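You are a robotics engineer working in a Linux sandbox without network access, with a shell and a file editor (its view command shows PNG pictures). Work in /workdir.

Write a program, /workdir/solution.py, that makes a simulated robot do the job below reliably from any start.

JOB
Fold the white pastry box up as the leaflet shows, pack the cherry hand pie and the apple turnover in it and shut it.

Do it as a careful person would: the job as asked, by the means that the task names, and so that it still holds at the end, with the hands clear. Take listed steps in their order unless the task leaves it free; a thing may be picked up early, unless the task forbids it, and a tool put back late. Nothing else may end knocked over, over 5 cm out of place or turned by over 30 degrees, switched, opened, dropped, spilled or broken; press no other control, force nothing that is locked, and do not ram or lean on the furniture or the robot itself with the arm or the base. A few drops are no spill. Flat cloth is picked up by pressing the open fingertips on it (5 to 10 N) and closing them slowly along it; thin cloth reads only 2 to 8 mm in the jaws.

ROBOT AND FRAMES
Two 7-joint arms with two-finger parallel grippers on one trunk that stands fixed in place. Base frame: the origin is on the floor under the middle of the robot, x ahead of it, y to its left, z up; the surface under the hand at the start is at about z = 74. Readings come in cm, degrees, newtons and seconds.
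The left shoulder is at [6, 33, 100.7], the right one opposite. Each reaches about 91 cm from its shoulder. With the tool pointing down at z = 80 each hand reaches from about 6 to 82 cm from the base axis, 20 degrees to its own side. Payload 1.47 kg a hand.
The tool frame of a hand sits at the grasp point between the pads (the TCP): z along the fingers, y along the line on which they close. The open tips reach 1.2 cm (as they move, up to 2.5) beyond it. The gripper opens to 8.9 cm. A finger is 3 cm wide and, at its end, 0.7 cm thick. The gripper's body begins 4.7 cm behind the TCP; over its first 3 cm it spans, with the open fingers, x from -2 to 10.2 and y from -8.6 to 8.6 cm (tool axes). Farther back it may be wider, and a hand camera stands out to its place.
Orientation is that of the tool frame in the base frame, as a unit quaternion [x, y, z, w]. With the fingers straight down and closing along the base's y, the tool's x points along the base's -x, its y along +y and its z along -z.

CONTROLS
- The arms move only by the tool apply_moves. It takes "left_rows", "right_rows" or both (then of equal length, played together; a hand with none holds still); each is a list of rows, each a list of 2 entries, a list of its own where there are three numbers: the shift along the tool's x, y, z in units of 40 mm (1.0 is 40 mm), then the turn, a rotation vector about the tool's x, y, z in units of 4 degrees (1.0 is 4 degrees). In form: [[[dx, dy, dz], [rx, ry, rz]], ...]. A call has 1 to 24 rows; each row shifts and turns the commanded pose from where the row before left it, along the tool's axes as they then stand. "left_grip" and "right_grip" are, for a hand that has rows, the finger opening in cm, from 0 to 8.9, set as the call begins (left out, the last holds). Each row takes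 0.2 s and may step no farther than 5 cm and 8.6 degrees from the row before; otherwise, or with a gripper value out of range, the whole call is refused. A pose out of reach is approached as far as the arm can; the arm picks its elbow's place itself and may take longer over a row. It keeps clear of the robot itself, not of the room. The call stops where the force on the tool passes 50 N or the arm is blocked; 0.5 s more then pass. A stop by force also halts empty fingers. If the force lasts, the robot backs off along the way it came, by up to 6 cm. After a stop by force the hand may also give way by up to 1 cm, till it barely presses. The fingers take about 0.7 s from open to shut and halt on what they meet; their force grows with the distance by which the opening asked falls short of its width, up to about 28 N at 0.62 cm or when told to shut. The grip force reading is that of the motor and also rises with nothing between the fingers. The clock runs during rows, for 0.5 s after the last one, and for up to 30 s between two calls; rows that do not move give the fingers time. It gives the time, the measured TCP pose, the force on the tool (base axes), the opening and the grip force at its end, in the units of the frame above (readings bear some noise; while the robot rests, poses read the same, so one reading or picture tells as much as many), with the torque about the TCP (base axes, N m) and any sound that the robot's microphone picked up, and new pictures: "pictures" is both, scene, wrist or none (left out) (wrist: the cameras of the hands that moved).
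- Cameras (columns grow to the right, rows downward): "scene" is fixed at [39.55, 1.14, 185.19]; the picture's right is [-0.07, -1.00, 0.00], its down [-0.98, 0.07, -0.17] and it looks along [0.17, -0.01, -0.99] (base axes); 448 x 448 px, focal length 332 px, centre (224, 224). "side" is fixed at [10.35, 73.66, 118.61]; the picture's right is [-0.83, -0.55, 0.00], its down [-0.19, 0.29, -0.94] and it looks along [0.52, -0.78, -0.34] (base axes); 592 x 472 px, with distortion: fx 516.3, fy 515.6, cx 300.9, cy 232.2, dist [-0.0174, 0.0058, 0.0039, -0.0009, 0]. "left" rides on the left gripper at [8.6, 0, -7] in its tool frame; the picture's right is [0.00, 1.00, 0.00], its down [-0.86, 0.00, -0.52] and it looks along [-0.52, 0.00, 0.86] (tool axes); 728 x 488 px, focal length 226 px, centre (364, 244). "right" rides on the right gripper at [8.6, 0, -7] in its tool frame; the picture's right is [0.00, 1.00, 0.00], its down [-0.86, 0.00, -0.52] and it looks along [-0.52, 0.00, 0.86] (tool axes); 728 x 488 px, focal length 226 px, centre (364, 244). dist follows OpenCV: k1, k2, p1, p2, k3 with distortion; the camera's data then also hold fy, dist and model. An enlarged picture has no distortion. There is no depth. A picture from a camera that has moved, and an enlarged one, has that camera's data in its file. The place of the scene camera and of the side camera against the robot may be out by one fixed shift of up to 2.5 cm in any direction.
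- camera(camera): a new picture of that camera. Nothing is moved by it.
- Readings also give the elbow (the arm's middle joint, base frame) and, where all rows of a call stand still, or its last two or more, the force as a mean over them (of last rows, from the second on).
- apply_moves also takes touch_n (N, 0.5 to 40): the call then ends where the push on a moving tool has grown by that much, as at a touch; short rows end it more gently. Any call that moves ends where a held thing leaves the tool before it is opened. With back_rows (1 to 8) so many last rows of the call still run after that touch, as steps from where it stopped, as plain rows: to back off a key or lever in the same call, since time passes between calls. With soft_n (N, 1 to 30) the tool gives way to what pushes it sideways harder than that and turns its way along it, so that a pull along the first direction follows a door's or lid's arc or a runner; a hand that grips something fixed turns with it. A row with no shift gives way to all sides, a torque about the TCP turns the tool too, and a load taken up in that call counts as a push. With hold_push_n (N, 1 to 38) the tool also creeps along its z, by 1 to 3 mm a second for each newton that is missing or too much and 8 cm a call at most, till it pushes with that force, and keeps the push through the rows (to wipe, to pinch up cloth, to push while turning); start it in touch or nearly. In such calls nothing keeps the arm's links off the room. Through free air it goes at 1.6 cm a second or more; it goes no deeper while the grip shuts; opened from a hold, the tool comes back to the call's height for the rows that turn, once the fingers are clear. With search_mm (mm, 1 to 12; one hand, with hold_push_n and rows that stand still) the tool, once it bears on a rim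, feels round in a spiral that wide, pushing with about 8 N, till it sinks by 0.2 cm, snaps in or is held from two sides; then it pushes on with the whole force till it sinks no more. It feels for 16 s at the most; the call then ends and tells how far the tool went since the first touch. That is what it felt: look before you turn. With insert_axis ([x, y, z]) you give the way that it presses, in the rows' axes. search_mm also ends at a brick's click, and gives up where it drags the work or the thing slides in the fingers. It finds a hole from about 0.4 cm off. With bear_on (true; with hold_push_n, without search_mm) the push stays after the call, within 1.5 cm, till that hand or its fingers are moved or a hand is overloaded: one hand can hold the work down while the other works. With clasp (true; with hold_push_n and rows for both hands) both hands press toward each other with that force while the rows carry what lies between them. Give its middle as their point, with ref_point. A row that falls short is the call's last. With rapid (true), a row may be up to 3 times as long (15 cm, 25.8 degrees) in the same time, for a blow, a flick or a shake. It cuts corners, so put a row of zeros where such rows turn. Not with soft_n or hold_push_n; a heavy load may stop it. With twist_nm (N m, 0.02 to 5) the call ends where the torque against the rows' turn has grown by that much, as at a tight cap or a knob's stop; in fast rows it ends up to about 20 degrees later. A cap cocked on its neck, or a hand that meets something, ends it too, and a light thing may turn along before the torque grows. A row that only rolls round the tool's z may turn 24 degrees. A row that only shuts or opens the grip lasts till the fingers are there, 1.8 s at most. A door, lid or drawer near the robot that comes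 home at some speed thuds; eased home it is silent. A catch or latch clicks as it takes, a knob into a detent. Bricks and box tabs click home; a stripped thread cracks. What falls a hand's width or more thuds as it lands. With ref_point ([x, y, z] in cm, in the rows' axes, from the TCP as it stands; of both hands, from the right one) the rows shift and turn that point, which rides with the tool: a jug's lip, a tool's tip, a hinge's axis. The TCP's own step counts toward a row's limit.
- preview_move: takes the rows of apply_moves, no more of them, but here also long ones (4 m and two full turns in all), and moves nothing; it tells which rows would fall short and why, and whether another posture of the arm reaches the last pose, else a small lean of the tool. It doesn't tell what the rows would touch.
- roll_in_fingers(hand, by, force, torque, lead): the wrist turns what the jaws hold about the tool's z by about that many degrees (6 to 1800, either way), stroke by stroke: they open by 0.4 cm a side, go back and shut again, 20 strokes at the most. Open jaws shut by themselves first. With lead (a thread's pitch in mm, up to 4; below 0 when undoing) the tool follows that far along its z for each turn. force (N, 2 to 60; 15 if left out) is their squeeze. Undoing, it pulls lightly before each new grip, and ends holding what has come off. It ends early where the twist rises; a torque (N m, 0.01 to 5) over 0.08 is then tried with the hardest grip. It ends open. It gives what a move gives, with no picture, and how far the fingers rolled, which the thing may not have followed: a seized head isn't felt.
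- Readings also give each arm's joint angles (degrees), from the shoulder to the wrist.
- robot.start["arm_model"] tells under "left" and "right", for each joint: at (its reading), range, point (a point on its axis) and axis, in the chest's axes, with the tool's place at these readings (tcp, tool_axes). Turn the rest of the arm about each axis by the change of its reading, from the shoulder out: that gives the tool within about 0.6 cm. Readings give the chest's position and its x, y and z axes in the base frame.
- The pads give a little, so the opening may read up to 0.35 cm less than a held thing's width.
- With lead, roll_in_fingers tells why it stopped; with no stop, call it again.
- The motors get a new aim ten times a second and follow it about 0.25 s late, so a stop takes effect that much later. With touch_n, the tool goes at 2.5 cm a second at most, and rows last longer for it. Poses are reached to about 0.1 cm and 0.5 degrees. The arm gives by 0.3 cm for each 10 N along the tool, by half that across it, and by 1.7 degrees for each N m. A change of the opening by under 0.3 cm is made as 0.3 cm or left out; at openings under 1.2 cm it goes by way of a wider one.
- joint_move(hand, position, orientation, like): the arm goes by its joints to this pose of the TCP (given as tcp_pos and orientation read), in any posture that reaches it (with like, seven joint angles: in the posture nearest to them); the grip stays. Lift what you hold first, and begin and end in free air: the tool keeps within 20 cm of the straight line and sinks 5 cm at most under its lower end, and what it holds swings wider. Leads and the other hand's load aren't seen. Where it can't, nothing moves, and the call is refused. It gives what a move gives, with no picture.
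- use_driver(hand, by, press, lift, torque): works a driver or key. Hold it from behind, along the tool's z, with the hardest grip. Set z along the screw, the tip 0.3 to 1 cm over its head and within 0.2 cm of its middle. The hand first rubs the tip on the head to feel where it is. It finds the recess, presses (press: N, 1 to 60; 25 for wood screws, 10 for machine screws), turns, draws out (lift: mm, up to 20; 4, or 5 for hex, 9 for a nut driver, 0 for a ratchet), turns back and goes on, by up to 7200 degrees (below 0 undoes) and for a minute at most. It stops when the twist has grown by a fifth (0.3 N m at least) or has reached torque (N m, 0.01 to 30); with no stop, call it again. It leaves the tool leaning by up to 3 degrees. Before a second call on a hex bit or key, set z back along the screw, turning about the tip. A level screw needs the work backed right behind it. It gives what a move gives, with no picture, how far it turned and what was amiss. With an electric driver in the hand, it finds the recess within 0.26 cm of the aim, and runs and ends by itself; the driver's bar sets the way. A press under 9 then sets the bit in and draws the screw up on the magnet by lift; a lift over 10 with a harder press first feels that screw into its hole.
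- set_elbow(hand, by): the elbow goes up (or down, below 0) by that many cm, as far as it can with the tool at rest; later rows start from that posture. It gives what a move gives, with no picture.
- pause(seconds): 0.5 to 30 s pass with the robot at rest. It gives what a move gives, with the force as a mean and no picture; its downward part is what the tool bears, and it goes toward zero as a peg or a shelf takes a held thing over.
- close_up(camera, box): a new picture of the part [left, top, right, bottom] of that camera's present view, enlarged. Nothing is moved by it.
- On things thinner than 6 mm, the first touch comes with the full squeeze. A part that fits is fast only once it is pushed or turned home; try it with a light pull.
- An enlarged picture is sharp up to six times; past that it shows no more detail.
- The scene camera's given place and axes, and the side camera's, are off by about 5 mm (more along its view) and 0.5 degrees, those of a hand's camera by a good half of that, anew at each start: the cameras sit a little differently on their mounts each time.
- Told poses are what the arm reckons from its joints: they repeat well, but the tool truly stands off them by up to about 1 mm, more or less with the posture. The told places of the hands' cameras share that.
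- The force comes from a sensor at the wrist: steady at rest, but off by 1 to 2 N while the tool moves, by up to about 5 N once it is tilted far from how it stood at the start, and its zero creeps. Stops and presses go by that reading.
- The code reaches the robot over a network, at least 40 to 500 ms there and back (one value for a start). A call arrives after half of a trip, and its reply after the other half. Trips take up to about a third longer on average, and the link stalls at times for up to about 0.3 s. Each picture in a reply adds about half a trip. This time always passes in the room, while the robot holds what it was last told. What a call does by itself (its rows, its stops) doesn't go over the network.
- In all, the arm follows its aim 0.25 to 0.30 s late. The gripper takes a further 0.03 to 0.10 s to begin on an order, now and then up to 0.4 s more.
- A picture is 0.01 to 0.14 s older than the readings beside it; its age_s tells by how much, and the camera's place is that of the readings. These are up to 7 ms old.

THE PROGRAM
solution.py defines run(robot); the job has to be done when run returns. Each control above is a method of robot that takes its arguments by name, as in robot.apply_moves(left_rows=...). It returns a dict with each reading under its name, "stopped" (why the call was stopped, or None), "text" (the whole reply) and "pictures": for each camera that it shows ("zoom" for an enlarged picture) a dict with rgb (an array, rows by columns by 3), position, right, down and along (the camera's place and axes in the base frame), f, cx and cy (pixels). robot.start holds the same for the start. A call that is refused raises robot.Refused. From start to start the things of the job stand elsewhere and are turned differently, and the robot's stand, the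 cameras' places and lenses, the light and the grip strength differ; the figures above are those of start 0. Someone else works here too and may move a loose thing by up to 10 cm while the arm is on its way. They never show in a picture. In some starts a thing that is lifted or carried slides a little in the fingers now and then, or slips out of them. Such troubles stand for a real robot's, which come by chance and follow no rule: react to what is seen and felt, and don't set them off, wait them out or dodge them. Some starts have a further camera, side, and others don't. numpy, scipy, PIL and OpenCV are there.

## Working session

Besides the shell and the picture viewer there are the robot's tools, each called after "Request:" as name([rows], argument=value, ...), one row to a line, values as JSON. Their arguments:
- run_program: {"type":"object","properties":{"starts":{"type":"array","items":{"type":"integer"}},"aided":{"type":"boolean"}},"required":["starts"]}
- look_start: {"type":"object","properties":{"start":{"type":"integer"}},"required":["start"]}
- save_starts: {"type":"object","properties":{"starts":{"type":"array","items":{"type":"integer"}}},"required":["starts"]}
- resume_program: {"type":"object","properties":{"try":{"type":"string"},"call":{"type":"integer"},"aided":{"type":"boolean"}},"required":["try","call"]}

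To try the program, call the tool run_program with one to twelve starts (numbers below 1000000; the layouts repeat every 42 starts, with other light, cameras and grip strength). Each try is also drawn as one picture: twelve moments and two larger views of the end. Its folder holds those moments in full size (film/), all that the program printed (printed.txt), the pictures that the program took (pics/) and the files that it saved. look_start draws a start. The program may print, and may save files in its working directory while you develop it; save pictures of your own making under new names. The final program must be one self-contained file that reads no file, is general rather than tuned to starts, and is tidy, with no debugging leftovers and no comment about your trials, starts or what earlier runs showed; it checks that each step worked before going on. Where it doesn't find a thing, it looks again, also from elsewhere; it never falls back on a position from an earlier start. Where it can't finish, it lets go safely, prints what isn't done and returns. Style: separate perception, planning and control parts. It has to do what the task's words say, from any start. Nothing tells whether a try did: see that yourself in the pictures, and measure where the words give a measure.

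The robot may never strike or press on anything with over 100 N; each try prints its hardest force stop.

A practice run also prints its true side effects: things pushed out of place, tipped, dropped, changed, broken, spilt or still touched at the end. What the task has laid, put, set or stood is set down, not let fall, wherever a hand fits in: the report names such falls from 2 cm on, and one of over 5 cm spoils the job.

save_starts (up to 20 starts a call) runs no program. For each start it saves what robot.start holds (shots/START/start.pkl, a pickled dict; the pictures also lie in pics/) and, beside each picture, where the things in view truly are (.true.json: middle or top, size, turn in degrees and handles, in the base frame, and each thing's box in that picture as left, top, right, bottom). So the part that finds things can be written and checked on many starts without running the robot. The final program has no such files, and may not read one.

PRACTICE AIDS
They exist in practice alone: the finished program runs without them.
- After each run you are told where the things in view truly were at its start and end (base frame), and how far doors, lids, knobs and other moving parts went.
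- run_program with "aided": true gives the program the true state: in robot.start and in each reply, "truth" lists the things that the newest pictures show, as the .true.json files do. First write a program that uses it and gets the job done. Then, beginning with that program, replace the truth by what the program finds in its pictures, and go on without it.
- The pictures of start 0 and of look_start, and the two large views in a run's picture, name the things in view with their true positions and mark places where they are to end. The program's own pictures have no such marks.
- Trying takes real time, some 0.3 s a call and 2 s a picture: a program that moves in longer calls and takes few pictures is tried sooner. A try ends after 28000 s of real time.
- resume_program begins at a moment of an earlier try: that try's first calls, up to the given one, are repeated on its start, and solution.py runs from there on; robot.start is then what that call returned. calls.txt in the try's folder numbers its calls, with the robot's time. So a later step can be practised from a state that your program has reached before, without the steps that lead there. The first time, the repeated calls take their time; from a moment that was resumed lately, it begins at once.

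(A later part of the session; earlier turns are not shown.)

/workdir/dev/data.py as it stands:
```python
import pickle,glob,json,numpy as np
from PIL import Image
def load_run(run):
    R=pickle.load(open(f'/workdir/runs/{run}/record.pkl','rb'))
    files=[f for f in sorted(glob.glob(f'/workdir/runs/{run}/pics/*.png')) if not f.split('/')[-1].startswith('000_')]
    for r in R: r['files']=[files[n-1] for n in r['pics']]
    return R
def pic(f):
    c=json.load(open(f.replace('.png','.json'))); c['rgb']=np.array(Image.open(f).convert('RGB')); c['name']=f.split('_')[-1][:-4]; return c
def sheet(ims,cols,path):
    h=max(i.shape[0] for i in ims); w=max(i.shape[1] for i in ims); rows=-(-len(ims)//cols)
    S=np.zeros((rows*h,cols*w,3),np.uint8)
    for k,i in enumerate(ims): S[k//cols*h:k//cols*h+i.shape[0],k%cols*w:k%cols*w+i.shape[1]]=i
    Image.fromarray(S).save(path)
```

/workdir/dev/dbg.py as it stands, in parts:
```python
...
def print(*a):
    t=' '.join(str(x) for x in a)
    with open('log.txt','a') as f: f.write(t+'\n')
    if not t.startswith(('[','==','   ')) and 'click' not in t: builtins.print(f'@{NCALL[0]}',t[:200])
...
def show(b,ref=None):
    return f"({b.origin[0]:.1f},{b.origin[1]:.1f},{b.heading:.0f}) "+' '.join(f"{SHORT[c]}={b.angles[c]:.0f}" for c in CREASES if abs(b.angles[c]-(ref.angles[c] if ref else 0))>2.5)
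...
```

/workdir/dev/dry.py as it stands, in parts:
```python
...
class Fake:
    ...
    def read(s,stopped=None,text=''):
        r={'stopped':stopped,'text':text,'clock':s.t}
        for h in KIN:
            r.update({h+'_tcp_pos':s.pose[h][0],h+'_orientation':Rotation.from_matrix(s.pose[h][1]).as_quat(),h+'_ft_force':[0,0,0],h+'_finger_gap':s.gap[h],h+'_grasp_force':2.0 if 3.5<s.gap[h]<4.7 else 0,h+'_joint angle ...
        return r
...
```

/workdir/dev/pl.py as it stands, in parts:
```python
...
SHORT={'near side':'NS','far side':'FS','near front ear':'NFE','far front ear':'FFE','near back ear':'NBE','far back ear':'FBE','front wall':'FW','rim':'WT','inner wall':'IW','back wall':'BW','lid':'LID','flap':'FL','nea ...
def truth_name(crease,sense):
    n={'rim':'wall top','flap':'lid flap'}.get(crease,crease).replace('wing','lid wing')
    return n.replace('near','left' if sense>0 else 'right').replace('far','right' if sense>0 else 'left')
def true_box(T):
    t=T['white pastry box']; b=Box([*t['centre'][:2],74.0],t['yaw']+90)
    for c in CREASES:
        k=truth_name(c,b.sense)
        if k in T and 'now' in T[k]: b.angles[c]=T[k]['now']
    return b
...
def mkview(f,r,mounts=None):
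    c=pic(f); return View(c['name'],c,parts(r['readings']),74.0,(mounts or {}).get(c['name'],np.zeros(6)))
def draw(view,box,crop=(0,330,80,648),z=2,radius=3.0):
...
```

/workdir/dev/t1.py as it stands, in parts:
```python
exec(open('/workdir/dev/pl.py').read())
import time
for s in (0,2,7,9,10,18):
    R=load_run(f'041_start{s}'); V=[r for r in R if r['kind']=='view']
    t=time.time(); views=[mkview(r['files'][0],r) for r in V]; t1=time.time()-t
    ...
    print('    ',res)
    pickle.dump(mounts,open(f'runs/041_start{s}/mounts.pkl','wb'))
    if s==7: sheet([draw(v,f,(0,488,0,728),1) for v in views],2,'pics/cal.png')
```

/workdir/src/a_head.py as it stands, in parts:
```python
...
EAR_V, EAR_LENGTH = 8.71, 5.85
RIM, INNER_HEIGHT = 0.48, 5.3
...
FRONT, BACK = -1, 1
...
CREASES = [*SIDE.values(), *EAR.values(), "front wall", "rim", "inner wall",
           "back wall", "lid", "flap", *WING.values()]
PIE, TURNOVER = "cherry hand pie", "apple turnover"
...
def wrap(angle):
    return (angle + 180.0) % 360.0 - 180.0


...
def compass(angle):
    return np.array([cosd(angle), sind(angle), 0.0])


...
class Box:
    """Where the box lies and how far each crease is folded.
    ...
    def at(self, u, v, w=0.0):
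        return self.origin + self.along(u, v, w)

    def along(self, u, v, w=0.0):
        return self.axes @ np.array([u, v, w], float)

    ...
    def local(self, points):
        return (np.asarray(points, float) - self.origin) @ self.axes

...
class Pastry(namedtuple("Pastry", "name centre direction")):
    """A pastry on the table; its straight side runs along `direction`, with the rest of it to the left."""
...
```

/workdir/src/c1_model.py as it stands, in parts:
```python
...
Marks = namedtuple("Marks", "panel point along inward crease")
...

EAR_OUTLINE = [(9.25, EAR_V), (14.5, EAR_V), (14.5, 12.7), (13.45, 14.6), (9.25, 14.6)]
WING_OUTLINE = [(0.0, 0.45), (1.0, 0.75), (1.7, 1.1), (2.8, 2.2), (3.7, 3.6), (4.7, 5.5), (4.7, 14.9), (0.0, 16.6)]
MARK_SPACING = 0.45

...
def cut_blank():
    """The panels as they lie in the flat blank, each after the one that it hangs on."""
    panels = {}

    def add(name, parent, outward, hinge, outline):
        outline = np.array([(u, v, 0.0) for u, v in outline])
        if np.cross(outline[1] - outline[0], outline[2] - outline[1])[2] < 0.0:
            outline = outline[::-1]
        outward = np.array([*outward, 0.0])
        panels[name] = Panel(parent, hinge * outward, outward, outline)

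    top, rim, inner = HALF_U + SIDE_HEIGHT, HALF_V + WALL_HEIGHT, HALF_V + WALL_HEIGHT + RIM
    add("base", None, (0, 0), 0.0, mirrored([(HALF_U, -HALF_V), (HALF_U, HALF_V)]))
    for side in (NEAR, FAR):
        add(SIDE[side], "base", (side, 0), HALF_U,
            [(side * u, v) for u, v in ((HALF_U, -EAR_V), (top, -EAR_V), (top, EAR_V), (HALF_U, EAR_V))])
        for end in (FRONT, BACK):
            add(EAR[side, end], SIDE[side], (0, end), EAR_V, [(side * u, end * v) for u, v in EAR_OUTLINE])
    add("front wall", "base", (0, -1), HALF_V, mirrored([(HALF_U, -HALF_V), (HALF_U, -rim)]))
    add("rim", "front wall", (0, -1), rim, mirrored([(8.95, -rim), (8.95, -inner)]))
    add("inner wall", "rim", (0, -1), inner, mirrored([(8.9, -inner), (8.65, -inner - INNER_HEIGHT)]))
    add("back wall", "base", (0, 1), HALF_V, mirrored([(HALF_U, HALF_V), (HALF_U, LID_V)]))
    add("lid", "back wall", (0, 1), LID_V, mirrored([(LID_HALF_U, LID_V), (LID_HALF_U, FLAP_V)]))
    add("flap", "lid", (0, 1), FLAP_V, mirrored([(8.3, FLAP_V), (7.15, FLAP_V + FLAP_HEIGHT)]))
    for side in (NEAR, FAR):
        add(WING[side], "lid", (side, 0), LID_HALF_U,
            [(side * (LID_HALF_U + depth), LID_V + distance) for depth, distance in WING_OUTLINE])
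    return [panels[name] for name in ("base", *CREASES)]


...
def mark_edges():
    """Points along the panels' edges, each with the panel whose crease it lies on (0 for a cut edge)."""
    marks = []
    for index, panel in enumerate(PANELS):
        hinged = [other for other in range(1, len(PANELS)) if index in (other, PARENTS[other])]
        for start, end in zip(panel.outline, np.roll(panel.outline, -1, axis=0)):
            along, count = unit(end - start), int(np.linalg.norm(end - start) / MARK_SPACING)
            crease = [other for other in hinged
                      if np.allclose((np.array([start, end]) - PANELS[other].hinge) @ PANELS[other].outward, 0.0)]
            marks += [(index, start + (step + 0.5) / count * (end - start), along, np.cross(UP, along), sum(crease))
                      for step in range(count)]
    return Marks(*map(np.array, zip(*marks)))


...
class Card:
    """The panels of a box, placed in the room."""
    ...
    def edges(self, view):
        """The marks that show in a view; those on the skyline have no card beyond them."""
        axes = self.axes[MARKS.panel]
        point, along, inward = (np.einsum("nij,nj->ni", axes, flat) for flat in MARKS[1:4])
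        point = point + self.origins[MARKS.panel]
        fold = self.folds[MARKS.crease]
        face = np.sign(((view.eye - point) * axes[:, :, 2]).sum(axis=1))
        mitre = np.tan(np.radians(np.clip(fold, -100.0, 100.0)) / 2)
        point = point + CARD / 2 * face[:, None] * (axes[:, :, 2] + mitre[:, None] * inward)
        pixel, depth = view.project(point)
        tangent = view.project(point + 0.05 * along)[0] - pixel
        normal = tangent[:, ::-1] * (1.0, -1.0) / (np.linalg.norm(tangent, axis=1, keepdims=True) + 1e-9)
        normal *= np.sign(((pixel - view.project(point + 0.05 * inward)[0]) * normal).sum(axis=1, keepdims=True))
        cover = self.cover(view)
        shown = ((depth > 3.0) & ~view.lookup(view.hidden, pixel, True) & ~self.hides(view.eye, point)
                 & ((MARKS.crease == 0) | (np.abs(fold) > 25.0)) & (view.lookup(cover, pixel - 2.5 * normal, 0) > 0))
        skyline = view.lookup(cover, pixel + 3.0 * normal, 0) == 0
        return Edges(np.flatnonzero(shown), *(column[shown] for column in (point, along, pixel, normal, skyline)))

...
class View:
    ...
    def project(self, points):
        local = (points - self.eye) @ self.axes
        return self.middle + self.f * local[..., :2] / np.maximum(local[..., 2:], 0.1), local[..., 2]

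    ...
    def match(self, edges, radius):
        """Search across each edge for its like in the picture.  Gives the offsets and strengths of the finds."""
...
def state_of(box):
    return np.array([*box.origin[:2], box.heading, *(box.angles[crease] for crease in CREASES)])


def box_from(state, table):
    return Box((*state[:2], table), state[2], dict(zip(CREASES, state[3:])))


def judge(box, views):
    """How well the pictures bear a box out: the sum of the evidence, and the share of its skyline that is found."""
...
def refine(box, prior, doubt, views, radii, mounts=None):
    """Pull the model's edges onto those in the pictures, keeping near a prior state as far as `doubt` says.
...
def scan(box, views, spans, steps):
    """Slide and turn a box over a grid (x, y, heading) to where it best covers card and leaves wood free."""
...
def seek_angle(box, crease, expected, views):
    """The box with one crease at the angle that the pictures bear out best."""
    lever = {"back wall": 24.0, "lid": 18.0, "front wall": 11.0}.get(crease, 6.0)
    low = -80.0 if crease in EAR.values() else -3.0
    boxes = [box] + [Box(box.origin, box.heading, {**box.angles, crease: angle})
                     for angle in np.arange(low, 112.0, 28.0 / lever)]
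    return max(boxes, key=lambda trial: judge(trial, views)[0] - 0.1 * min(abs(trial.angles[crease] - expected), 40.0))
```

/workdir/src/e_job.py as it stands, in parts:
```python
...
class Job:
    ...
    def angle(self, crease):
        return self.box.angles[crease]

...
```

```bash
cd /workdir; cat > dev/t2.py <<'E'
exec(open('/workdir/dev/pl.py').read())
acc={}; NAMES=['base']+CREASES
for s in (0,2,7,9,10,18):
    R=load_run(f'041_start{s}'); V=[r for r in R if r['kind']=='view']
    views=[mkview(r['files'][0],r) for r in V]
    b=true_box(V[0]['truth']); mounts={'left':np.zeros(6),'right':np.zeros(6)}
    doubt=np.r_[2,2,4,[0.01]*14]
    f=refine(b,state_of(b),doubt,views,(12,9,6,4,3,3,2,2),mounts)
    pickle.dump(mounts,open(f'runs/041_start{s}/mounts.pkl','wb'))
    # truth from all parts
    T=V[0]['truth']; L=[]
    for c in CREASES:
        k=truth_name(c,b.sense)
        if k in T and 'pivot' in T[k]:
            p=PANELS[NAMES.index(c)]; L.append(((f.local(T[k]['pivot'])-p.hinge)@p.outward,c))
    print(s,' '.join(f'{SHORT[c]}{x:+.2f}' for x,c in L), f.local(T['white pastry box']['centre'])[:2])
    for v in views:
        card=Card(f); e=card.edges(v); o,st=v.match(e,3.0); k=e.skyline&(st>0.5)
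        inw=np.einsum('nij,nj->ni',card.axes[MARKS.panel[e.mark]],MARKS.inward[e.mark])
        sc=((e.pixel-v.project(e.point+0.05*inw)[0])*e.normal).sum(1)/0.05
        for m,oo,ss in zip(e.mark[k],o[k],sc[k]):
            if ss>6: acc.setdefault(m,[]).append(oo/ss)
last=None
for m in sorted(acc):
    key=(MARKS.panel[m],tuple(np.round(MARKS.along[m],2)))
    if key!=last: print(f"\n{NAMES[key[0]]:14s} {MARKS.point[m][:2]} out {-MARKS.inward[m][:2]}:",end=' '); last=key
    print(f"{100*np.median(acc[m]):.0f}",end=' ')
E
python3 dev/t2.py
```

```text
0 NS-0.01 FS-0.02 NFE+0.10 FFE+0.20 NBE-0.10 FBE-0.20 FW+0.18 WT+0.17 IW+0.19 BW-0.11 LID-0.13 FL-0.13 NW-0.03 FWG+0.05 [-0.07 -0.13]
2 NS-0.03 FS+0.03 NFE-0.10 FFE-0.23 NBE+0.18 FBE+0.21 FW-0.23 WT-0.23 IW-0.21 BW+0.19 LID+0.19 FL+0.19 NW+0.05 FWG-0.05 [0.03 0.16]
7 NS-0.18 FS+0.17 NFE+0.09 FFE+0.05 NBE-0.02 FBE+0.01 FW+0.01 WT+0.04 IW+0.06 BW-0.06 LID-0.03 FL-0.05 NW-0.12 FWG+0.22 [ 0.13 -0.03]
9 NS-0.03 FS+0.02 NFE+0.16 FFE+0.19 NBE-0.09 FBE-0.21 FW+0.17 WT+0.20 IW+0.22 BW-0.21 LID-0.18 FL-0.20 NW-0.13 FWG+0.13 [-0.02 -0.19]
10 NS-0.11 FS+0.08 NFE-0.13 FFE-0.12 NBE+0.15 FBE+0.09 FW-0.09 WT-0.09 IW-0.07 BW+0.04 LID+0.05 FL+0.08 NW-0.10 FWG+0.13 [0.08 0.14]
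18 NS-0.10 FS+0.07 NFE-0.02 FFE+0.09 NBE+0.02 FBE-0.06 FW+0.03 WT+0.04 IW-0.03 BW-0.01 LID-0.03 FL+0.02 NW-0.08 FWG+0.12 [0.05 0.03]

near side      [-14.55   8.48] out [-1. -0.]: -5 -3 -3 -3 -2 -0 -1 -0 -0 0 0 1 0 -0 0 1 0 1 0 1 0 1 1 1 1 2 2 2 2 1 2 1 1 1 0 1 0 -1 
far side       [14.55 -8.48] out [ 1. -0.]: -1 0 0 -0 -0 -0 0 -0 0 0 0 -0 -1 -1 -1 -1 -1 -1 -1 -1 -1 -1 -1 -2 -2 -2 -2 -1 -1 -1 -2 -2 -2 -2 -2 -2 -3 -4 
near front ear [-14.5   -8.96] out [-1. -0.]: -8 -9 -8 -8 -7 -6 -7 -7 
near front ear [-14.37 -12.94] out [-0.88 -0.48]: -4 -1 1 2 
near front ear [-13.22 -14.6 ] out [-0. -1.]: 11 12 13 13 12 12 12 11 11 
far front ear  [  9.48 -14.6 ] out [-0. -1.]: 10 10 9 10 8 9 8 9 7 
far front ear  [ 13.58 -14.36] out [ 0.88 -0.48]: 2 -1 -3 -6 
far front ear  [ 14.5  -12.45] out [ 1. -0.]: -8 -7 -7 -8 -8 -9 -9 -8 
far front ear  [  9.25 -14.37] out [-1. -0.]: -14 
near back ear  [-9.48 14.6 ] out [-0.  1.]: -2 -2 -2 -2 -2 -2 -2 -1 -1 
near back ear  [-13.58  14.36] out [-0.88  0.48]: -10 -11 -13 -17 
near back ear  [-14.5   12.45] out [-1. -0.]: -13 -13 -13 -12 -12 -12 -13 -13 
near back ear  [-9.25  9.39] out [ 1. -0.]: -8 -21 
far back ear   [14.5   8.96] out [ 1. -0.]: -11 -12 -12 -12 -12 -11 -12 -12 
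far back ear   [14.37 12.94] out [0.88 0.48]: -15 -12 -11 -9 
far back ear   [13.22 14.6 ] out [-0.  1.]: -1 -1 -2 -1 -1 -1 -1 -1 -3 
far back ear   [ 9.25 14.37] out [-1. -0.]: -10 
rim            [ -8.95 -14.61] out [-1. -0.]: -3 
rim            [  8.95 -14.61] out [ 1. -0.]: -2 
inner wall     [ -8.89 -15.09] out [-1.   -0.05]: 1 1 1 1 0 -0 -1 -0 -1 -2 -3 
inner wall     [ -8.42 -20.15] out [-0. -1.]: -2 -1 -1 -1 13 18 17 17 16 17 16 8 -2 -2 -4 -3 -2 -3 -3 -3 -3 -3 -3 -3 -3 -3 5 15 16 14 15 15 14 10 -5 -5 -5 -5 
inner wall     [  8.66 -19.91] out [ 1.   -0.05]: -1 -0 -0 0 1 1 2 2 2 2 2 
back wall      [ 9.1 11. ] out [ 1. -0.]: 2 2 2 12 
flap           [ 8.24 31.8 ] out [0.97 0.24]: 3 2 2 2 2 2 2 1 2 0 
flap           [ 6.92 36.17] out [-0.  1.]: 1 1 1 1 1 0 1 1 1 1 0 1 1 1 1 0 -0 1 0 0 0 0 -0 1 1 1 0 0 0 0 -0 
flap           [-7.21 35.94] out [-0.97  0.24]: 1 1 1 2 1 1 1 1 1 1 
near wing      [-8.96 30.89] out [-0.34  0.94]: 10 9 7 6 5 3 1 -1 -2 -2 -4 
near wing      [-13.45  29.04] out [-1. -0.]: -1 -0 -0 -0 -0 -0 -0 0 -0 -0 0 -0 -1 -0 -0 -0 1 1 1 -1 
near wing      [-13.32  19.63] out [-0.88 -0.47]: -4 -4 -3 -3 
near wing      [-12.3   17.74] out [-0.84 -0.54]: -4 -4 -5 
near wing      [-11.37  16.39] out [-0.71 -0.71]: -5 -3 -1 
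near wing      [-10.1  15.3] out [-0.45 -0.89]: 0 
near wing      [-9.5  15.05] out [-0.29 -0.96]: 8 2 
far wing       [ 9.   14.89] out [ 0.29 -0.96]: 5 10 
far wing       [10.1 15.3] out [ 0.45 -0.89]: 4 
far wing       [10.63 15.65] out [ 0.71 -0.71]: 2 1 -2 
far wing       [11.7 16.8] out [ 0.84 -0.54]: -2 -2 -1 
far wing       [12.57 18.21] out [ 0.88 -0.47]: -0 -1 -3 -4 
far wing       [13.45 20.11] out [ 1. -0.]: 0 1 1 1 0 0 0 0 -0 0 0 -0 -0 0 -0 -0 -0 -0 -0 -1 
far wing       [13.24 29.35] out [0.34 0.94]: -4 -3 -1 -0 1 3 5 6 8 8 10 
```

```bash
cd /workdir; python3 - <<'E'
s=open('src/c1_model.py').read()
s=s.replace("EAR_OUTLINE = [(9.25, EAR_V), (14.5, EAR_V), (14.5, 12.7), (13.45, 14.6), (9.25, 14.6)]",
"EAR_OUTLINES = {FRONT: [(9.3, EAR_V), (14.42, EAR_V), (14.42, 12.8), (13.45, 14.71), (9.3, 14.71)],\n                BACK: [(9.3, EAR_V), (14.39, EAR_V), (14.39, 12.65), (13.35, 14.58), (9.3, 14.58)]}")
s=s.replace("for u, v in EAR_OUTLINE])","for u, v in EAR_OUTLINES[end]])")
s=s.replace("[(0.0, 0.45), (1.0, 0.75), (1.7, 1.1), (2.8, 2.2), (3.7, 3.6), (4.7, 5.5), (4.7, 14.9), (0.0, 16.6)]","[(0.0, 0.4), (1.0, 0.68), (1.7, 1.08), (2.78, 2.22), (3.7, 3.62), (4.7, 5.56), (4.7, 14.84), (0.0, 16.72)]")
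s=s.replace("(8.65, -inner - INNER_HEIGHT)","(8.65, 0.03 - inner - INNER_HEIGHT)")
s=s.replace('''    return Marks(*map(np.array, zip(*marks)))
''','''    marks = Marks(*map(np.array, zip(*marks)))
    u, v, _ = marks.point.T
    marks.point[(v < -20.0) & (np.abs(np.abs(u) - 5.05) < 1.75), 1] -= TAB_LENGTH
    return marks
''').replace("MARK_SPACING = 0.45","TAB_LENGTH = 0.19\nMARK_SPACING = 0.45")
s+='''

def fit_box(expected, loose, views, spans=(3.0, 3.0, 6.0)):
    """The box near an expected one that the pictures bear out best.  The `loose` creases may stand at any angle."""
    doubt = np.array([3.0, 3.0, 6.0, *(15.0 if crease in loose else 2.0 for crease in CREASES)])
    prior = state_of(expected)
    box = scan(expected, views, spans, (1.0, 1.0, 3.0))
    prior[:3] = state_of(box)[:3]
    box = refine(box, prior, doubt, views, (8.0, 6.0, 4.0))
    for crease in CREASES:
        if crease in loose:
            box = seek_angle(box, crease, expected.angles[crease], views)
            box = refine(box, prior, doubt, views, (4.0,))
    return refine(box, prior, doubt, views, (4.0, 3.0, 3.0, 2.0))
'''
open('src/c1_model.py','w').write(s)
E
cat > dev/t3.py <<'E'
exec(open('/workdir/dev/pl.py').read())
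import time,os
from multiprocessing import Pool
def one(run):
    R=load_run(run); V=[r for r in R if r['kind']=='view']
    views=[mkview(r['files'][0],r) for r in V]
    b=true_box(V[0]['truth']); mounts={'left':np.zeros(6),'right':np.zeros(6)}
    if not os.environ.get('NOCAL'): refine(b,state_of(b),np.r_[2,2,4,[0.01]*14],views,(12,9,6,4,3,3,2,2),mounts)
    out=[]; prev=dict.fromkeys(CREASES,0.0); mine=dict(prev)
    for r in R:
        if r['kind']!='measure': continue
        views=[mkview(f,r,mounts) for f in r['files']]; ex=Box(*r['expected']); loose=[c for c in CREASES if abs(ex.angles[c]-prev[c])>1e-6]
        tb=true_box(r['truth'])
        prev={c:(tb.angles[c] if truth_name(c,tb.sense) in r['fresh'] else ex.angles[c]) for c in CREASES}
        for c in CREASES:
            if c not in loose: ex.angles[c]=mine[c]
        t=time.time(); f=fit_box(ex,loose,views); t=time.time()-t; mine=dict(f.angles)
        fresh=[truth_name(c,tb.sense) in r['fresh'] for c in CREASES]
        out.append(dict(run=run,call=r['call'],err=np.r_[tb.local(f.origin)[:2],wrap(f.heading-tb.heading)],ang=state_of(f)[3:],true=state_of(tb)[3:],fresh=fresh,loose=loose,q=judge(f,views),t=t,cams=''.join(v.camera[0] for v in views),state=state_of(f),mounts=mounts))
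    return out
if __name__=='__main__':
    runs=sys.argv[1:] or [f'041_start{s}' for s in (0,2,7,9,10,18)]
    with Pool(6) as p: O=p.map(one,runs)
    pickle.dump(O,open('/tmp/t3.pkl','wb'))
    for o in O:
        E=np.array([x['err'] for x in o]); print(o[0]['run'],'mean',E.mean(0),'std',E.std(0),'max',np.abs(E).max(0),'q min',min(x['q'][1] for x in o).round(2),'t max',round(max(x['t'] for x in o),1))
        for x in o:
            bad=[f"{SHORT[c]}{'*' if c in x['loose'] else ''}={a:.0f}/{t:.0f}" for c,a,t,fr in zip(CREASES,x['ang'],x['true'],x['fresh']) if fr and abs(a-t)>(10 if c in('rim','inner wall') else 3.5)]
            if bad or np.abs(x['err'][:2]).max()>0.3 or x['q'][1]<0.7: print('   ',x['call'],x['cams'],x['err'],f"q {x['q'][1]:.2f}",*bad)
E
nproc; OMP_NUM_THREADS=1 python3 dev/t3.py; NOCAL=1 OMP_NUM_THREADS=1 python3 dev/t3.py | grep mean
```

```text
2
041_start0 mean [-0.09  0.14  0.16] std [0.06 0.04 0.24] max [0.21 0.23 0.7 ] q min 0.57 t max 7.1
    169 r [-0.16  0.19  0.07] q 0.57 NS=80/89 FS=78/89 NFE=80/86 FFE=79/86
    194 lr [-0.1   0.12  0.02] q 0.96 NFE*=96/90 FFE*=95/90
    200 l [-0.06  0.07  0.12] q 0.94 NFE=96/90 FFE=95/90
    206 l [-0.02  0.18  0.17] q 0.91 NFE=96/90 FFE=95/90
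    212 l [-0.13  0.07  0.04] q 0.92 NFE=95/90 FFE=95/90
    215 lr [-0.12  0.1  -0.13] q 0.96 NFE=96/90 FFE=95/90
    225 lr [-0.09  0.12  0.21] q 0.93 NFE=96/90 FFE=96/90
    231 l [0.02 0.18 0.27] q 0.88 NFE=96/90 FFE=96/90
    239 l [-0.06  0.14  0.21] q 0.92 NFE=96/90 FFE=96/90
    248 l [-0.    0.16  0.18] q 0.92 NFE=96/90 FFE=96/90
    257 l [0.02 0.13 0.24] q 0.90 NFE=95/90 FFE=96/90
    277 lr [-0.11  0.18  0.04] q 0.86 NFE=96/90 FFE=95/90
    287 lr [-0.09  0.11  0.  ] q 0.87 NFE=96/90 FFE=95/90
    302 lr [-0.09  0.2   0.53] q 0.92 NFE=95/90 FFE=95/90
    338 lr [-0.12  0.19  0.51] q 0.87 NFE=95/90 FFE=95/90
    359 lr [-0.14  0.2  -0.13] q 0.97 NFE=96/90 FFE=94/90 FL*=82/86
041_start2 mean [-0.02 -0.18  0.1 ] std [0.03 0.05 0.19] max [0.08 0.27 0.5 ] q min 0.53 t max 7.1
    169 l [-0.08 -0.17  0.2 ] q 0.53 NS=78/89 FS=78/89 NFE=80/86 FFE=78/86
    193 lr [-0.03 -0.15  0.39] q 0.95 NFE*=79/90 FFE*=96/90
    199 r [-0.06 -0.24  0.31] q 0.93 NFE=79/90 FFE=96/90
    205 r [-0.07 -0.2   0.3 ] q 0.92 NFE=79/90 FFE=96/90
    211 r [ 0.02 -0.2   0.29] q 0.94 NFE=79/90 FFE=96/90
    214 lr [-0.05 -0.18  0.5 ] q 0.92 NFE=79/90 FFE=96/90
    224 lr [ 0.02 -0.16  0.31] q 0.94 NFE=79/90 FFE=96/90
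    230 r [-0.01 -0.26  0.3 ] q 0.92 NFE=79/90 FFE=96/90
    238 r [ 0.02 -0.2   0.25] q 0.93 NFE=79/90 FFE=96/90
    247 r [-0.01 -0.19  0.2 ] q 0.91 NFE=79/90 FFE=96/90
    256 r [-0.05 -0.27  0.1 ] q 0.91 NFE=79/90 FFE=96/90
    276 lr [-0.03 -0.16  0.12] q 0.86 NFE=79/90 FFE=96/90
    286 lr [-0.02 -0.17 -0.11] q 0.86 NFE=79/90 FFE=96/90
    301 lr [-0.07 -0.06  0.16] q 0.86 NFE=79/90 FFE=95/90
    343 lr [-0.07 -0.04  0.13] q 0.82 NFE=79/90 FFE=95/90
    364 lr [ 0.03 -0.23 -0.28] q 0.96 NFE=78/90 FFE=96/90
041_start7 mean [-0.17  0.02  0.03] std [0.04 0.03 0.23] max [0.26 0.08 0.52] q min 0.73 t max 6.9
    90 l [-0.2   0.    0.15] q 0.81 NS=89/82
    97 l [-0.17 -0.02  0.17] q 0.88 NS=86/82
    168 r [-0.22  0.04 -0.03] q 0.73 NS=78/90 NFE=79/87 FFE=78/87
    360 lr [-0.12  0.04 -0.01] q 0.96 FL*=77/87
041_start9 mean [-0.    0.16  0.09] std [0.05 0.04 0.2 ] max [0.14 0.24 0.59] q min 0.58 t max 7.0
    107 l [-0.03  0.16 -0.09] q 0.86 NS=87/82
    175 r [0.01 0.14 0.15] q 0.94 FW*=36/41
    185 r [-0.04  0.01  0.05] q 0.58 NS=80/89 FS=80/90 NFE=82/86 FFE=79/87 FW=32/39
    211 lr [-0.03  0.2   0.3 ] q 0.98 NFE*=94/90 FFE*=86/90
    217 l [0.03 0.17 0.38] q 0.97 NFE=94/90 FFE=86/90
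    223 l [0.04 0.18 0.34] q 0.95 NFE=94/90 FFE=86/90
    229 l [0.03 0.17 0.38] q 0.96 NFE=94/90 FFE=85/90
    232 lr [-0.06  0.19  0.09] q 0.98 NFE=94/90 FFE=86/90
    242 lr [-0.04  0.13 -0.19] q 0.96 NFE=93/90 FFE=86/90
    248 l [ 0.01  0.16 -0.15] q 0.90 NFE=93/90 FFE=86/90
    256 l [-0.    0.17 -0.14] q 0.91 NFE=93/90 FFE=86/90
    265 l [-0.05  0.14 -0.  ] q 0.91 NFE=93/90 FFE=85/90
    274 l [-0.05  0.24 -0.02] q 0.92 NFE=93/90 FFE=85/90
    294 lr [ 0.    0.22 -0.2 ] q 0.88 NFE=93/90 FFE=86/90
    304 lr [0.02 0.14 0.07] q 0.88 NFE=93/90
    319 lr [-0.07  0.12  0.22] q 0.91 FFE=86/90 NBE=95/91
    390 lr [-0.04  0.11  0.2 ] q 0.89 NBE=95/91
    403 lr [0.1  0.17 0.44] q 0.86 FFE=86/90
    406 lr [0.14 0.17 0.59] q 0.83 FFE=86/90
    437 lr [-0.08  0.18 -0.07] q 0.95 FL*=76/86 NW=96/92
041_start10 mean [-0.04 -0.04 -0.09] std [0.05 0.68 0.41] max [0.19 3.57 1.55] q min 0.41 t max 3.2
    127 r [-0.01 -0.18 -0.54] q 0.93 NFE*=89/79
    134 r [ 0.02 -0.17  0.38] q 0.95 NFE=90/79
    141 l [-0.07 -0.15 -0.59] q 0.94 NFE=90/79
    153 lr [-0.07 -0.19 -0.15] q 0.96 NFE=90/78
    159 r [ 0.06 -0.13 -0.08] q 0.93 NFE=90/78
    165 r [-0.05 -0.14 -0.15] q 0.92 NFE=89/79
    177 lr [-0.04 -0.12 -0.12] q 0.84 NFE=89/79 IW=-2/38
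    183 r [-0.   -0.11  0.03] q 0.68 NFE=89/79 IW=-2/38
    193 r [-0.19  3.57  1.55] q 0.41 NS=81/90 FFE=79/87 IW=-3/38
    223 lr [-0.   -0.16 -0.08] q 0.95 FFE=79/88
    229 r [ 0.02 -0.22 -0.03] q 0.94 FFE=79/88
    239 r [-0.09 -0.15 -0.16] q 0.95 FFE=79/89
    249 lr [-0.   -0.14 -0.04] q 0.95 FFE=79/88
    255 r [ 0.01 -0.21  0.13] q 0.91 FFE=79/88
    265 r [-0.05 -0.14 -0.11] q 0.91 FFE=79/89
    275 lr [-0.06 -0.09 -0.07] q 0.96 FFE=79/88
041_start18 mean [-0.07 -0.    0.12] std [0.04 0.03 0.26] max [0.14 0.08 0.46] q min 0.55 t max 7.0
    111 l [-0.05 -0.    0.36] q 0.97 NFE*=83/79
    118 l [-0.05 -0.02  0.33] q 0.98 NFE=83/79
    125 r [-0.01 -0.08  0.46] q 0.92 NFE=83/79
    137 lr [-0.08  0.05  0.21] q 0.95 NFE=81/78
    168 l [-0.1   0.02  0.22] q 0.55 NS=80/89 FS=79/90 NFE=81/86 FFE=80/87
    191 lr [-0.11 -0.04 -0.06] q 0.93 NFE*=79/90
    197 r [-0.04  0.01 -0.07] q 0.91 NFE=79/90
    203 r [-0.02  0.06 -0.11] q 0.90 NFE=79/90
    209 r [-0.12 -0.06 -0.04] q 0.90 NFE=79/90
    212 lr [-0.07 -0.03  0.09] q 0.92 NFE=79/90
    222 lr [-0.    0.01 -0.27] q 0.92 NFE=79/90
    228 r [-0.05  0.01 -0.27] q 0.96 NFE=79/90
041_start0 mean [-0.39 -0.1  -0.08] std [0.12 0.06 0.23] max [0.62 0.31 0.52] q min 0.73 t max 6.9
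041_start2 mean [ 0.04 -0.04  0.25] std [0.14 0.24 0.27] max [0.3  0.47 0.72] q min 0.53 t max 7.1
041_start7 mean [-0.27 -0.01 -0.06] std [0.05 0.14 0.25] max [0.38 0.27 0.56] q min 0.74 t max 6.9
041_start9 mean [ 0.37  0.43 -0.17] std [0.07 0.1  0.2 ] max [0.57 0.67 0.51] q min 0.72 t max 7.1
041_start10 mean [ 0.01 -0.37  0.18] std [0.24 0.67 0.36] max [0.35 3.17 1.33] q min 0.49 t max 3.2
041_start18 mean [-0.18 -0.13  0.02] std [0.18 0.07 0.37] max [0.42 0.44 0.89] q min 0.53 t max 6.8
```

```bash
cd /workdir; cat > dev/show.py <<'E'
exec(open('/workdir/dev/pl.py').read())
O=pickle.load(open('/tmp/t3.pkl','rb')); ims=[]
for a in sys.argv[1:]:
    s,call,k=(a.split(':')+['0'])[:3]; x=[x for o in O for x in o if x['run'].endswith('start'+s) and x['call']==int(call)][0]
    r=[r for r in load_run(x['run']) if r['call']==x['call']][0]; v=mkview(r['files'][int(k)],r,x['mounts']); b=box_from(x['state'],74.0)
    c=int(v.project(b.at(0,0,2))[0][0]); lo=min(max(c-170,0),728-340)
    im=draw(v,b,(30,290,lo,lo+340),z=2); cv2.putText(im,a,(5,20),0,0.6,(255,0,0),2); ims.append(im)
sheet(ims,2,'pics/show.png')
E
python3 dev/show.py 7:90 10:127 9:175 7:360:1
```

```text
(no output)
```

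View /workdir/pics/show.png

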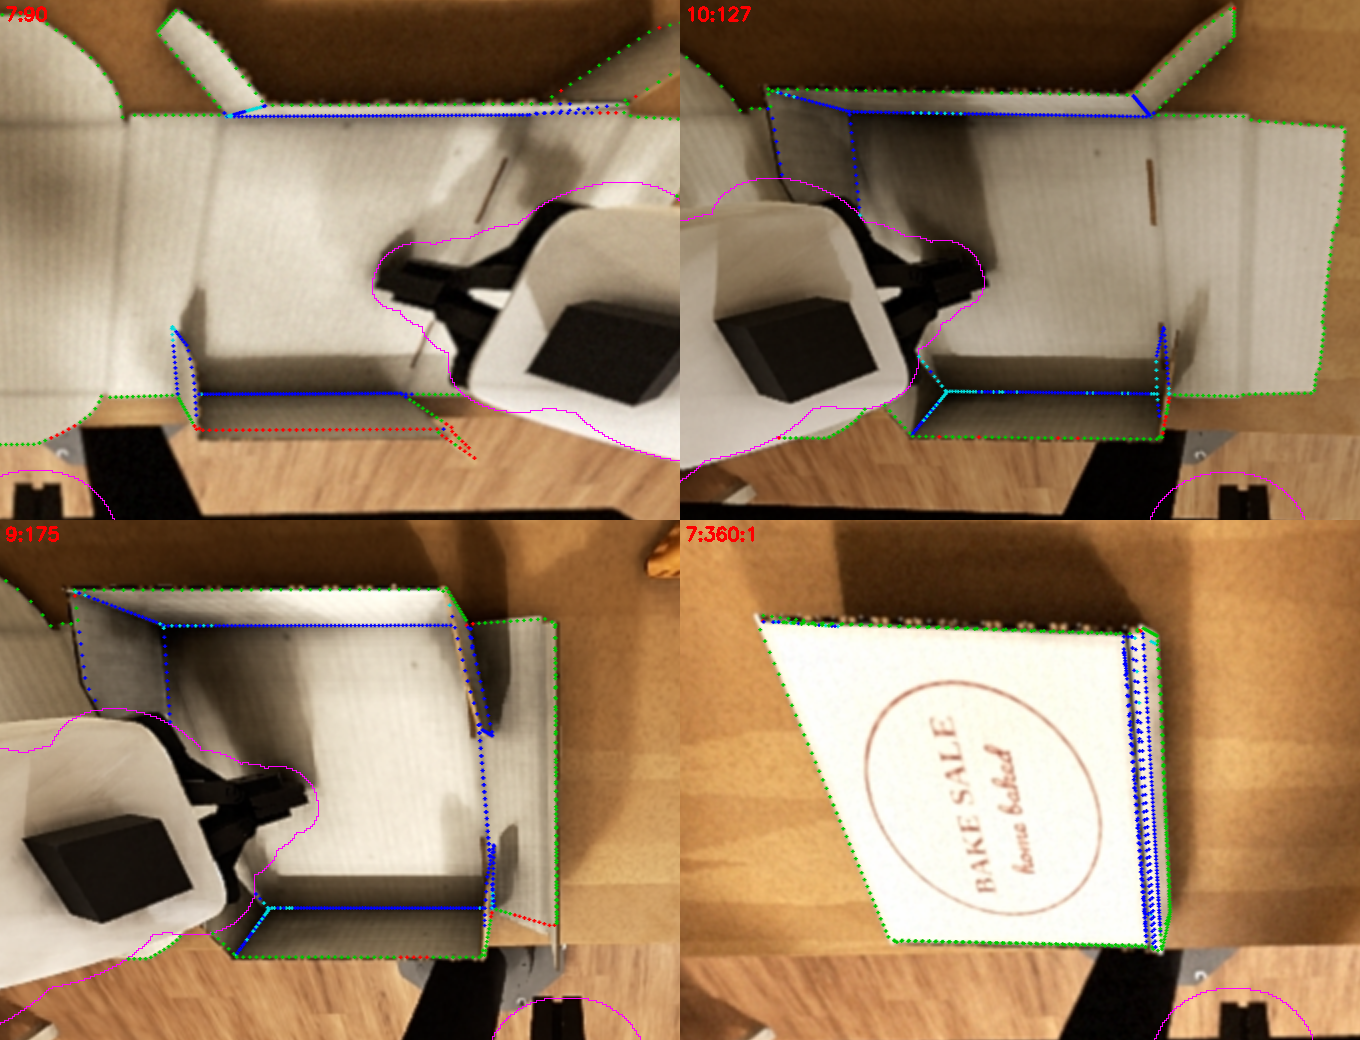

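```bash
cd /workdir; cat > dev/t4.py <<'E'
exec(open('/workdir/dev/pl.py').read())
ims=[];ims2=[]
def top(v,c,half,res,z):
    xs=np.arange(half,-half,-res); X,Y=np.meshgrid(xs,xs,indexing='ij')
    P=np.dstack([c[0]+X,c[1]+Y,np.full_like(X,z)]); px,_=v.project(P)
    return cv2.remap(v.rgb,px.astype(np.float32),None,cv2.INTER_LINEAR)
for s in (0,2,7,9,10,18):
    R=load_run(f'041_start{s}'); m=pickle.load(open(f'runs/041_start{s}/mounts.pkl','rb')); n=0
    for r in R:
        if r['kind']=='pastry': jobs=[(r['files'][0],r['name'])]
        elif r['kind']=='survey': jobs=[(r['files'][0],PIE),(r['files'][1],TURNOVER)]
        else: continue
        for f,name in jobs:
            if n>=(6 if s in(0,2,7) else 2): break
            n+=1
            v=mkview(f,r,m); t=r['truth'][name]; im=top(v,t['centre'],8,0.08,74.7)
            p=Pastry(name,np.array([0,0,0.]),compass(t['yaw'])).outline
            hue=np.log((im[...,2]+8)/(im[...,0]+8)); h2=np.log((im[...,1]+8)/(im[...,0]+8))
            im=np.ascontiguousarray(im.clip(0,255).astype(np.uint8))
            for q in p: cv2.circle(im,(int((8-q[1])/0.08),int((8-q[0])/0.08)),1,(0,0,255),-1)
            ims.append(im); ims2.append(np.dstack([np.clip((h2-np.median(h2))*-500+100,0,255)]*3).astype(np.uint8))
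sheet(sum([ims[i:i+8]+ims2[i:i+8] for i in range(0,24,8)],[]),8,'pics/past.png')
E
python3 dev/t4.py
```

```text
(no output)
```

View /workdir/pics/past.png

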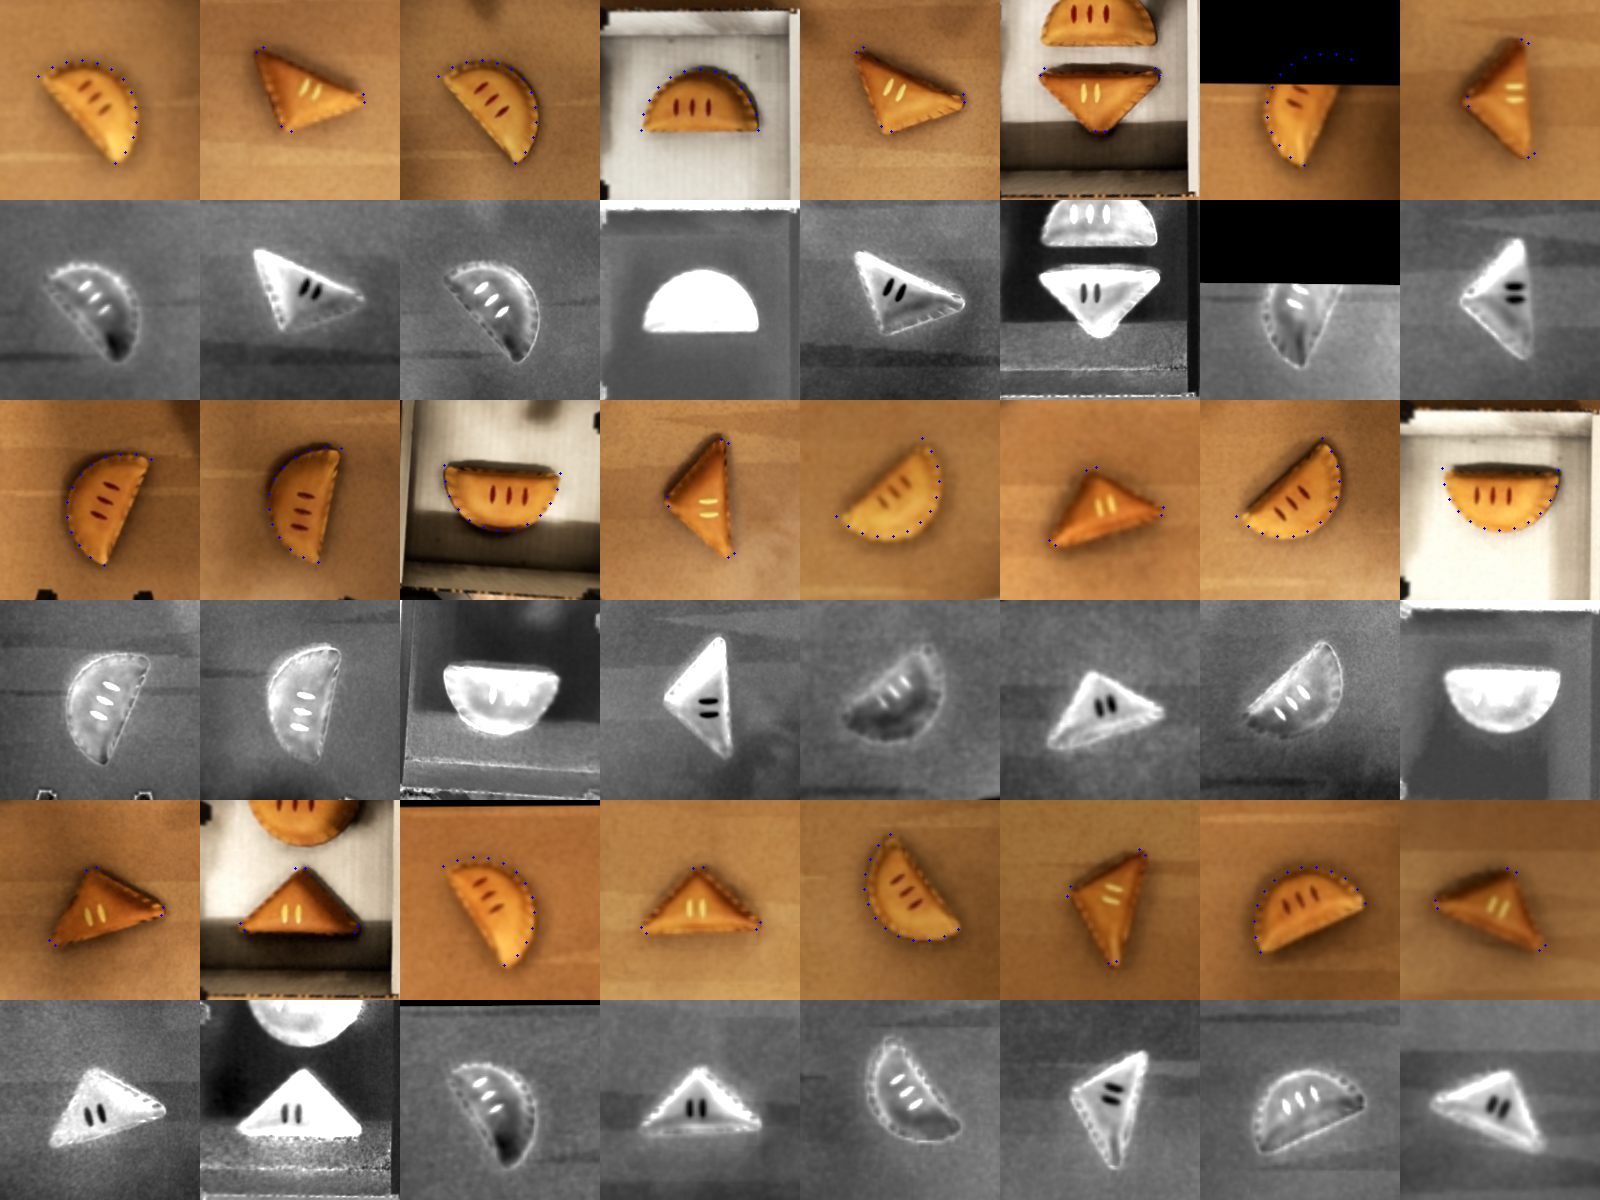

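```bash
cd /workdir; cat > dev/t4.py <<'E'
exec(open('/workdir/dev/pl.py').read())
ims=[];ims2=[]
def top(v,img,c,half,res,z):
    xs=np.arange(half,-half,-res); X,Y=np.meshgrid(xs,xs,indexing='ij')
    P=np.dstack([c[0]+X,c[1]+Y,np.full_like(X,z)]); px,_=v.project(P)
    return cv2.remap(img,px.astype(np.float32),None,cv2.INTER_LINEAR)
big=[]
for s in (0,2,7,9,10,18):
    R=load_run(f'041_start{s}'); m=pickle.load(open(f'runs/041_start{s}/mounts.pkl','rb')); n=0
    for r in R:
        if r['kind']=='pastry': jobs=[(r['files'][0],r['name'])]
        elif r['kind']=='survey':
            jobs=[(r['files'][0],PIE),(r['files'][1],TURNOVER)]
            if s in (2,9,18):
                for f in r['files']:
                    v=mkview(f,r,m); im=top(v,v.rgb,(62,0),70,0.3,74.7)[100:380]; p=top(v,(v.white/v.bright).astype(np.float32),(62,0),70,0.3,74.7)[100:380]
                    big.append(im.clip(0,255).astype(np.uint8) if s==2 else np.dstack([np.clip(-p*1200+60,0,255)]*3).astype(np.uint8))
        else: continue
        for f,name in jobs:
            if n>=(6 if s in(0,2,7) else 2): break
            n+=1
            v=mkview(f,r,m); t=r['truth'][name]; p=top(v,(v.white/v.bright).astype(np.float32),t['centre'],8,0.092,74.7)
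            ims2.append(np.dstack([np.clip(-p*1200+60,0,255)]*3).astype(np.uint8))
sheet(ims2,8,'/tmp/a.png'); sheet(big,3,'/tmp/b.png')
a,b=[np.array(Image.open(f'/tmp/{k}.png')) for k in 'ab']; w=min(a.shape[1],b.shape[1]); Image.fromarray(np.vstack([a[:,:w],b[:,:w]])).save('pics/past.png')
E
python3 dev/t4.py
```

```text
(no output)
```

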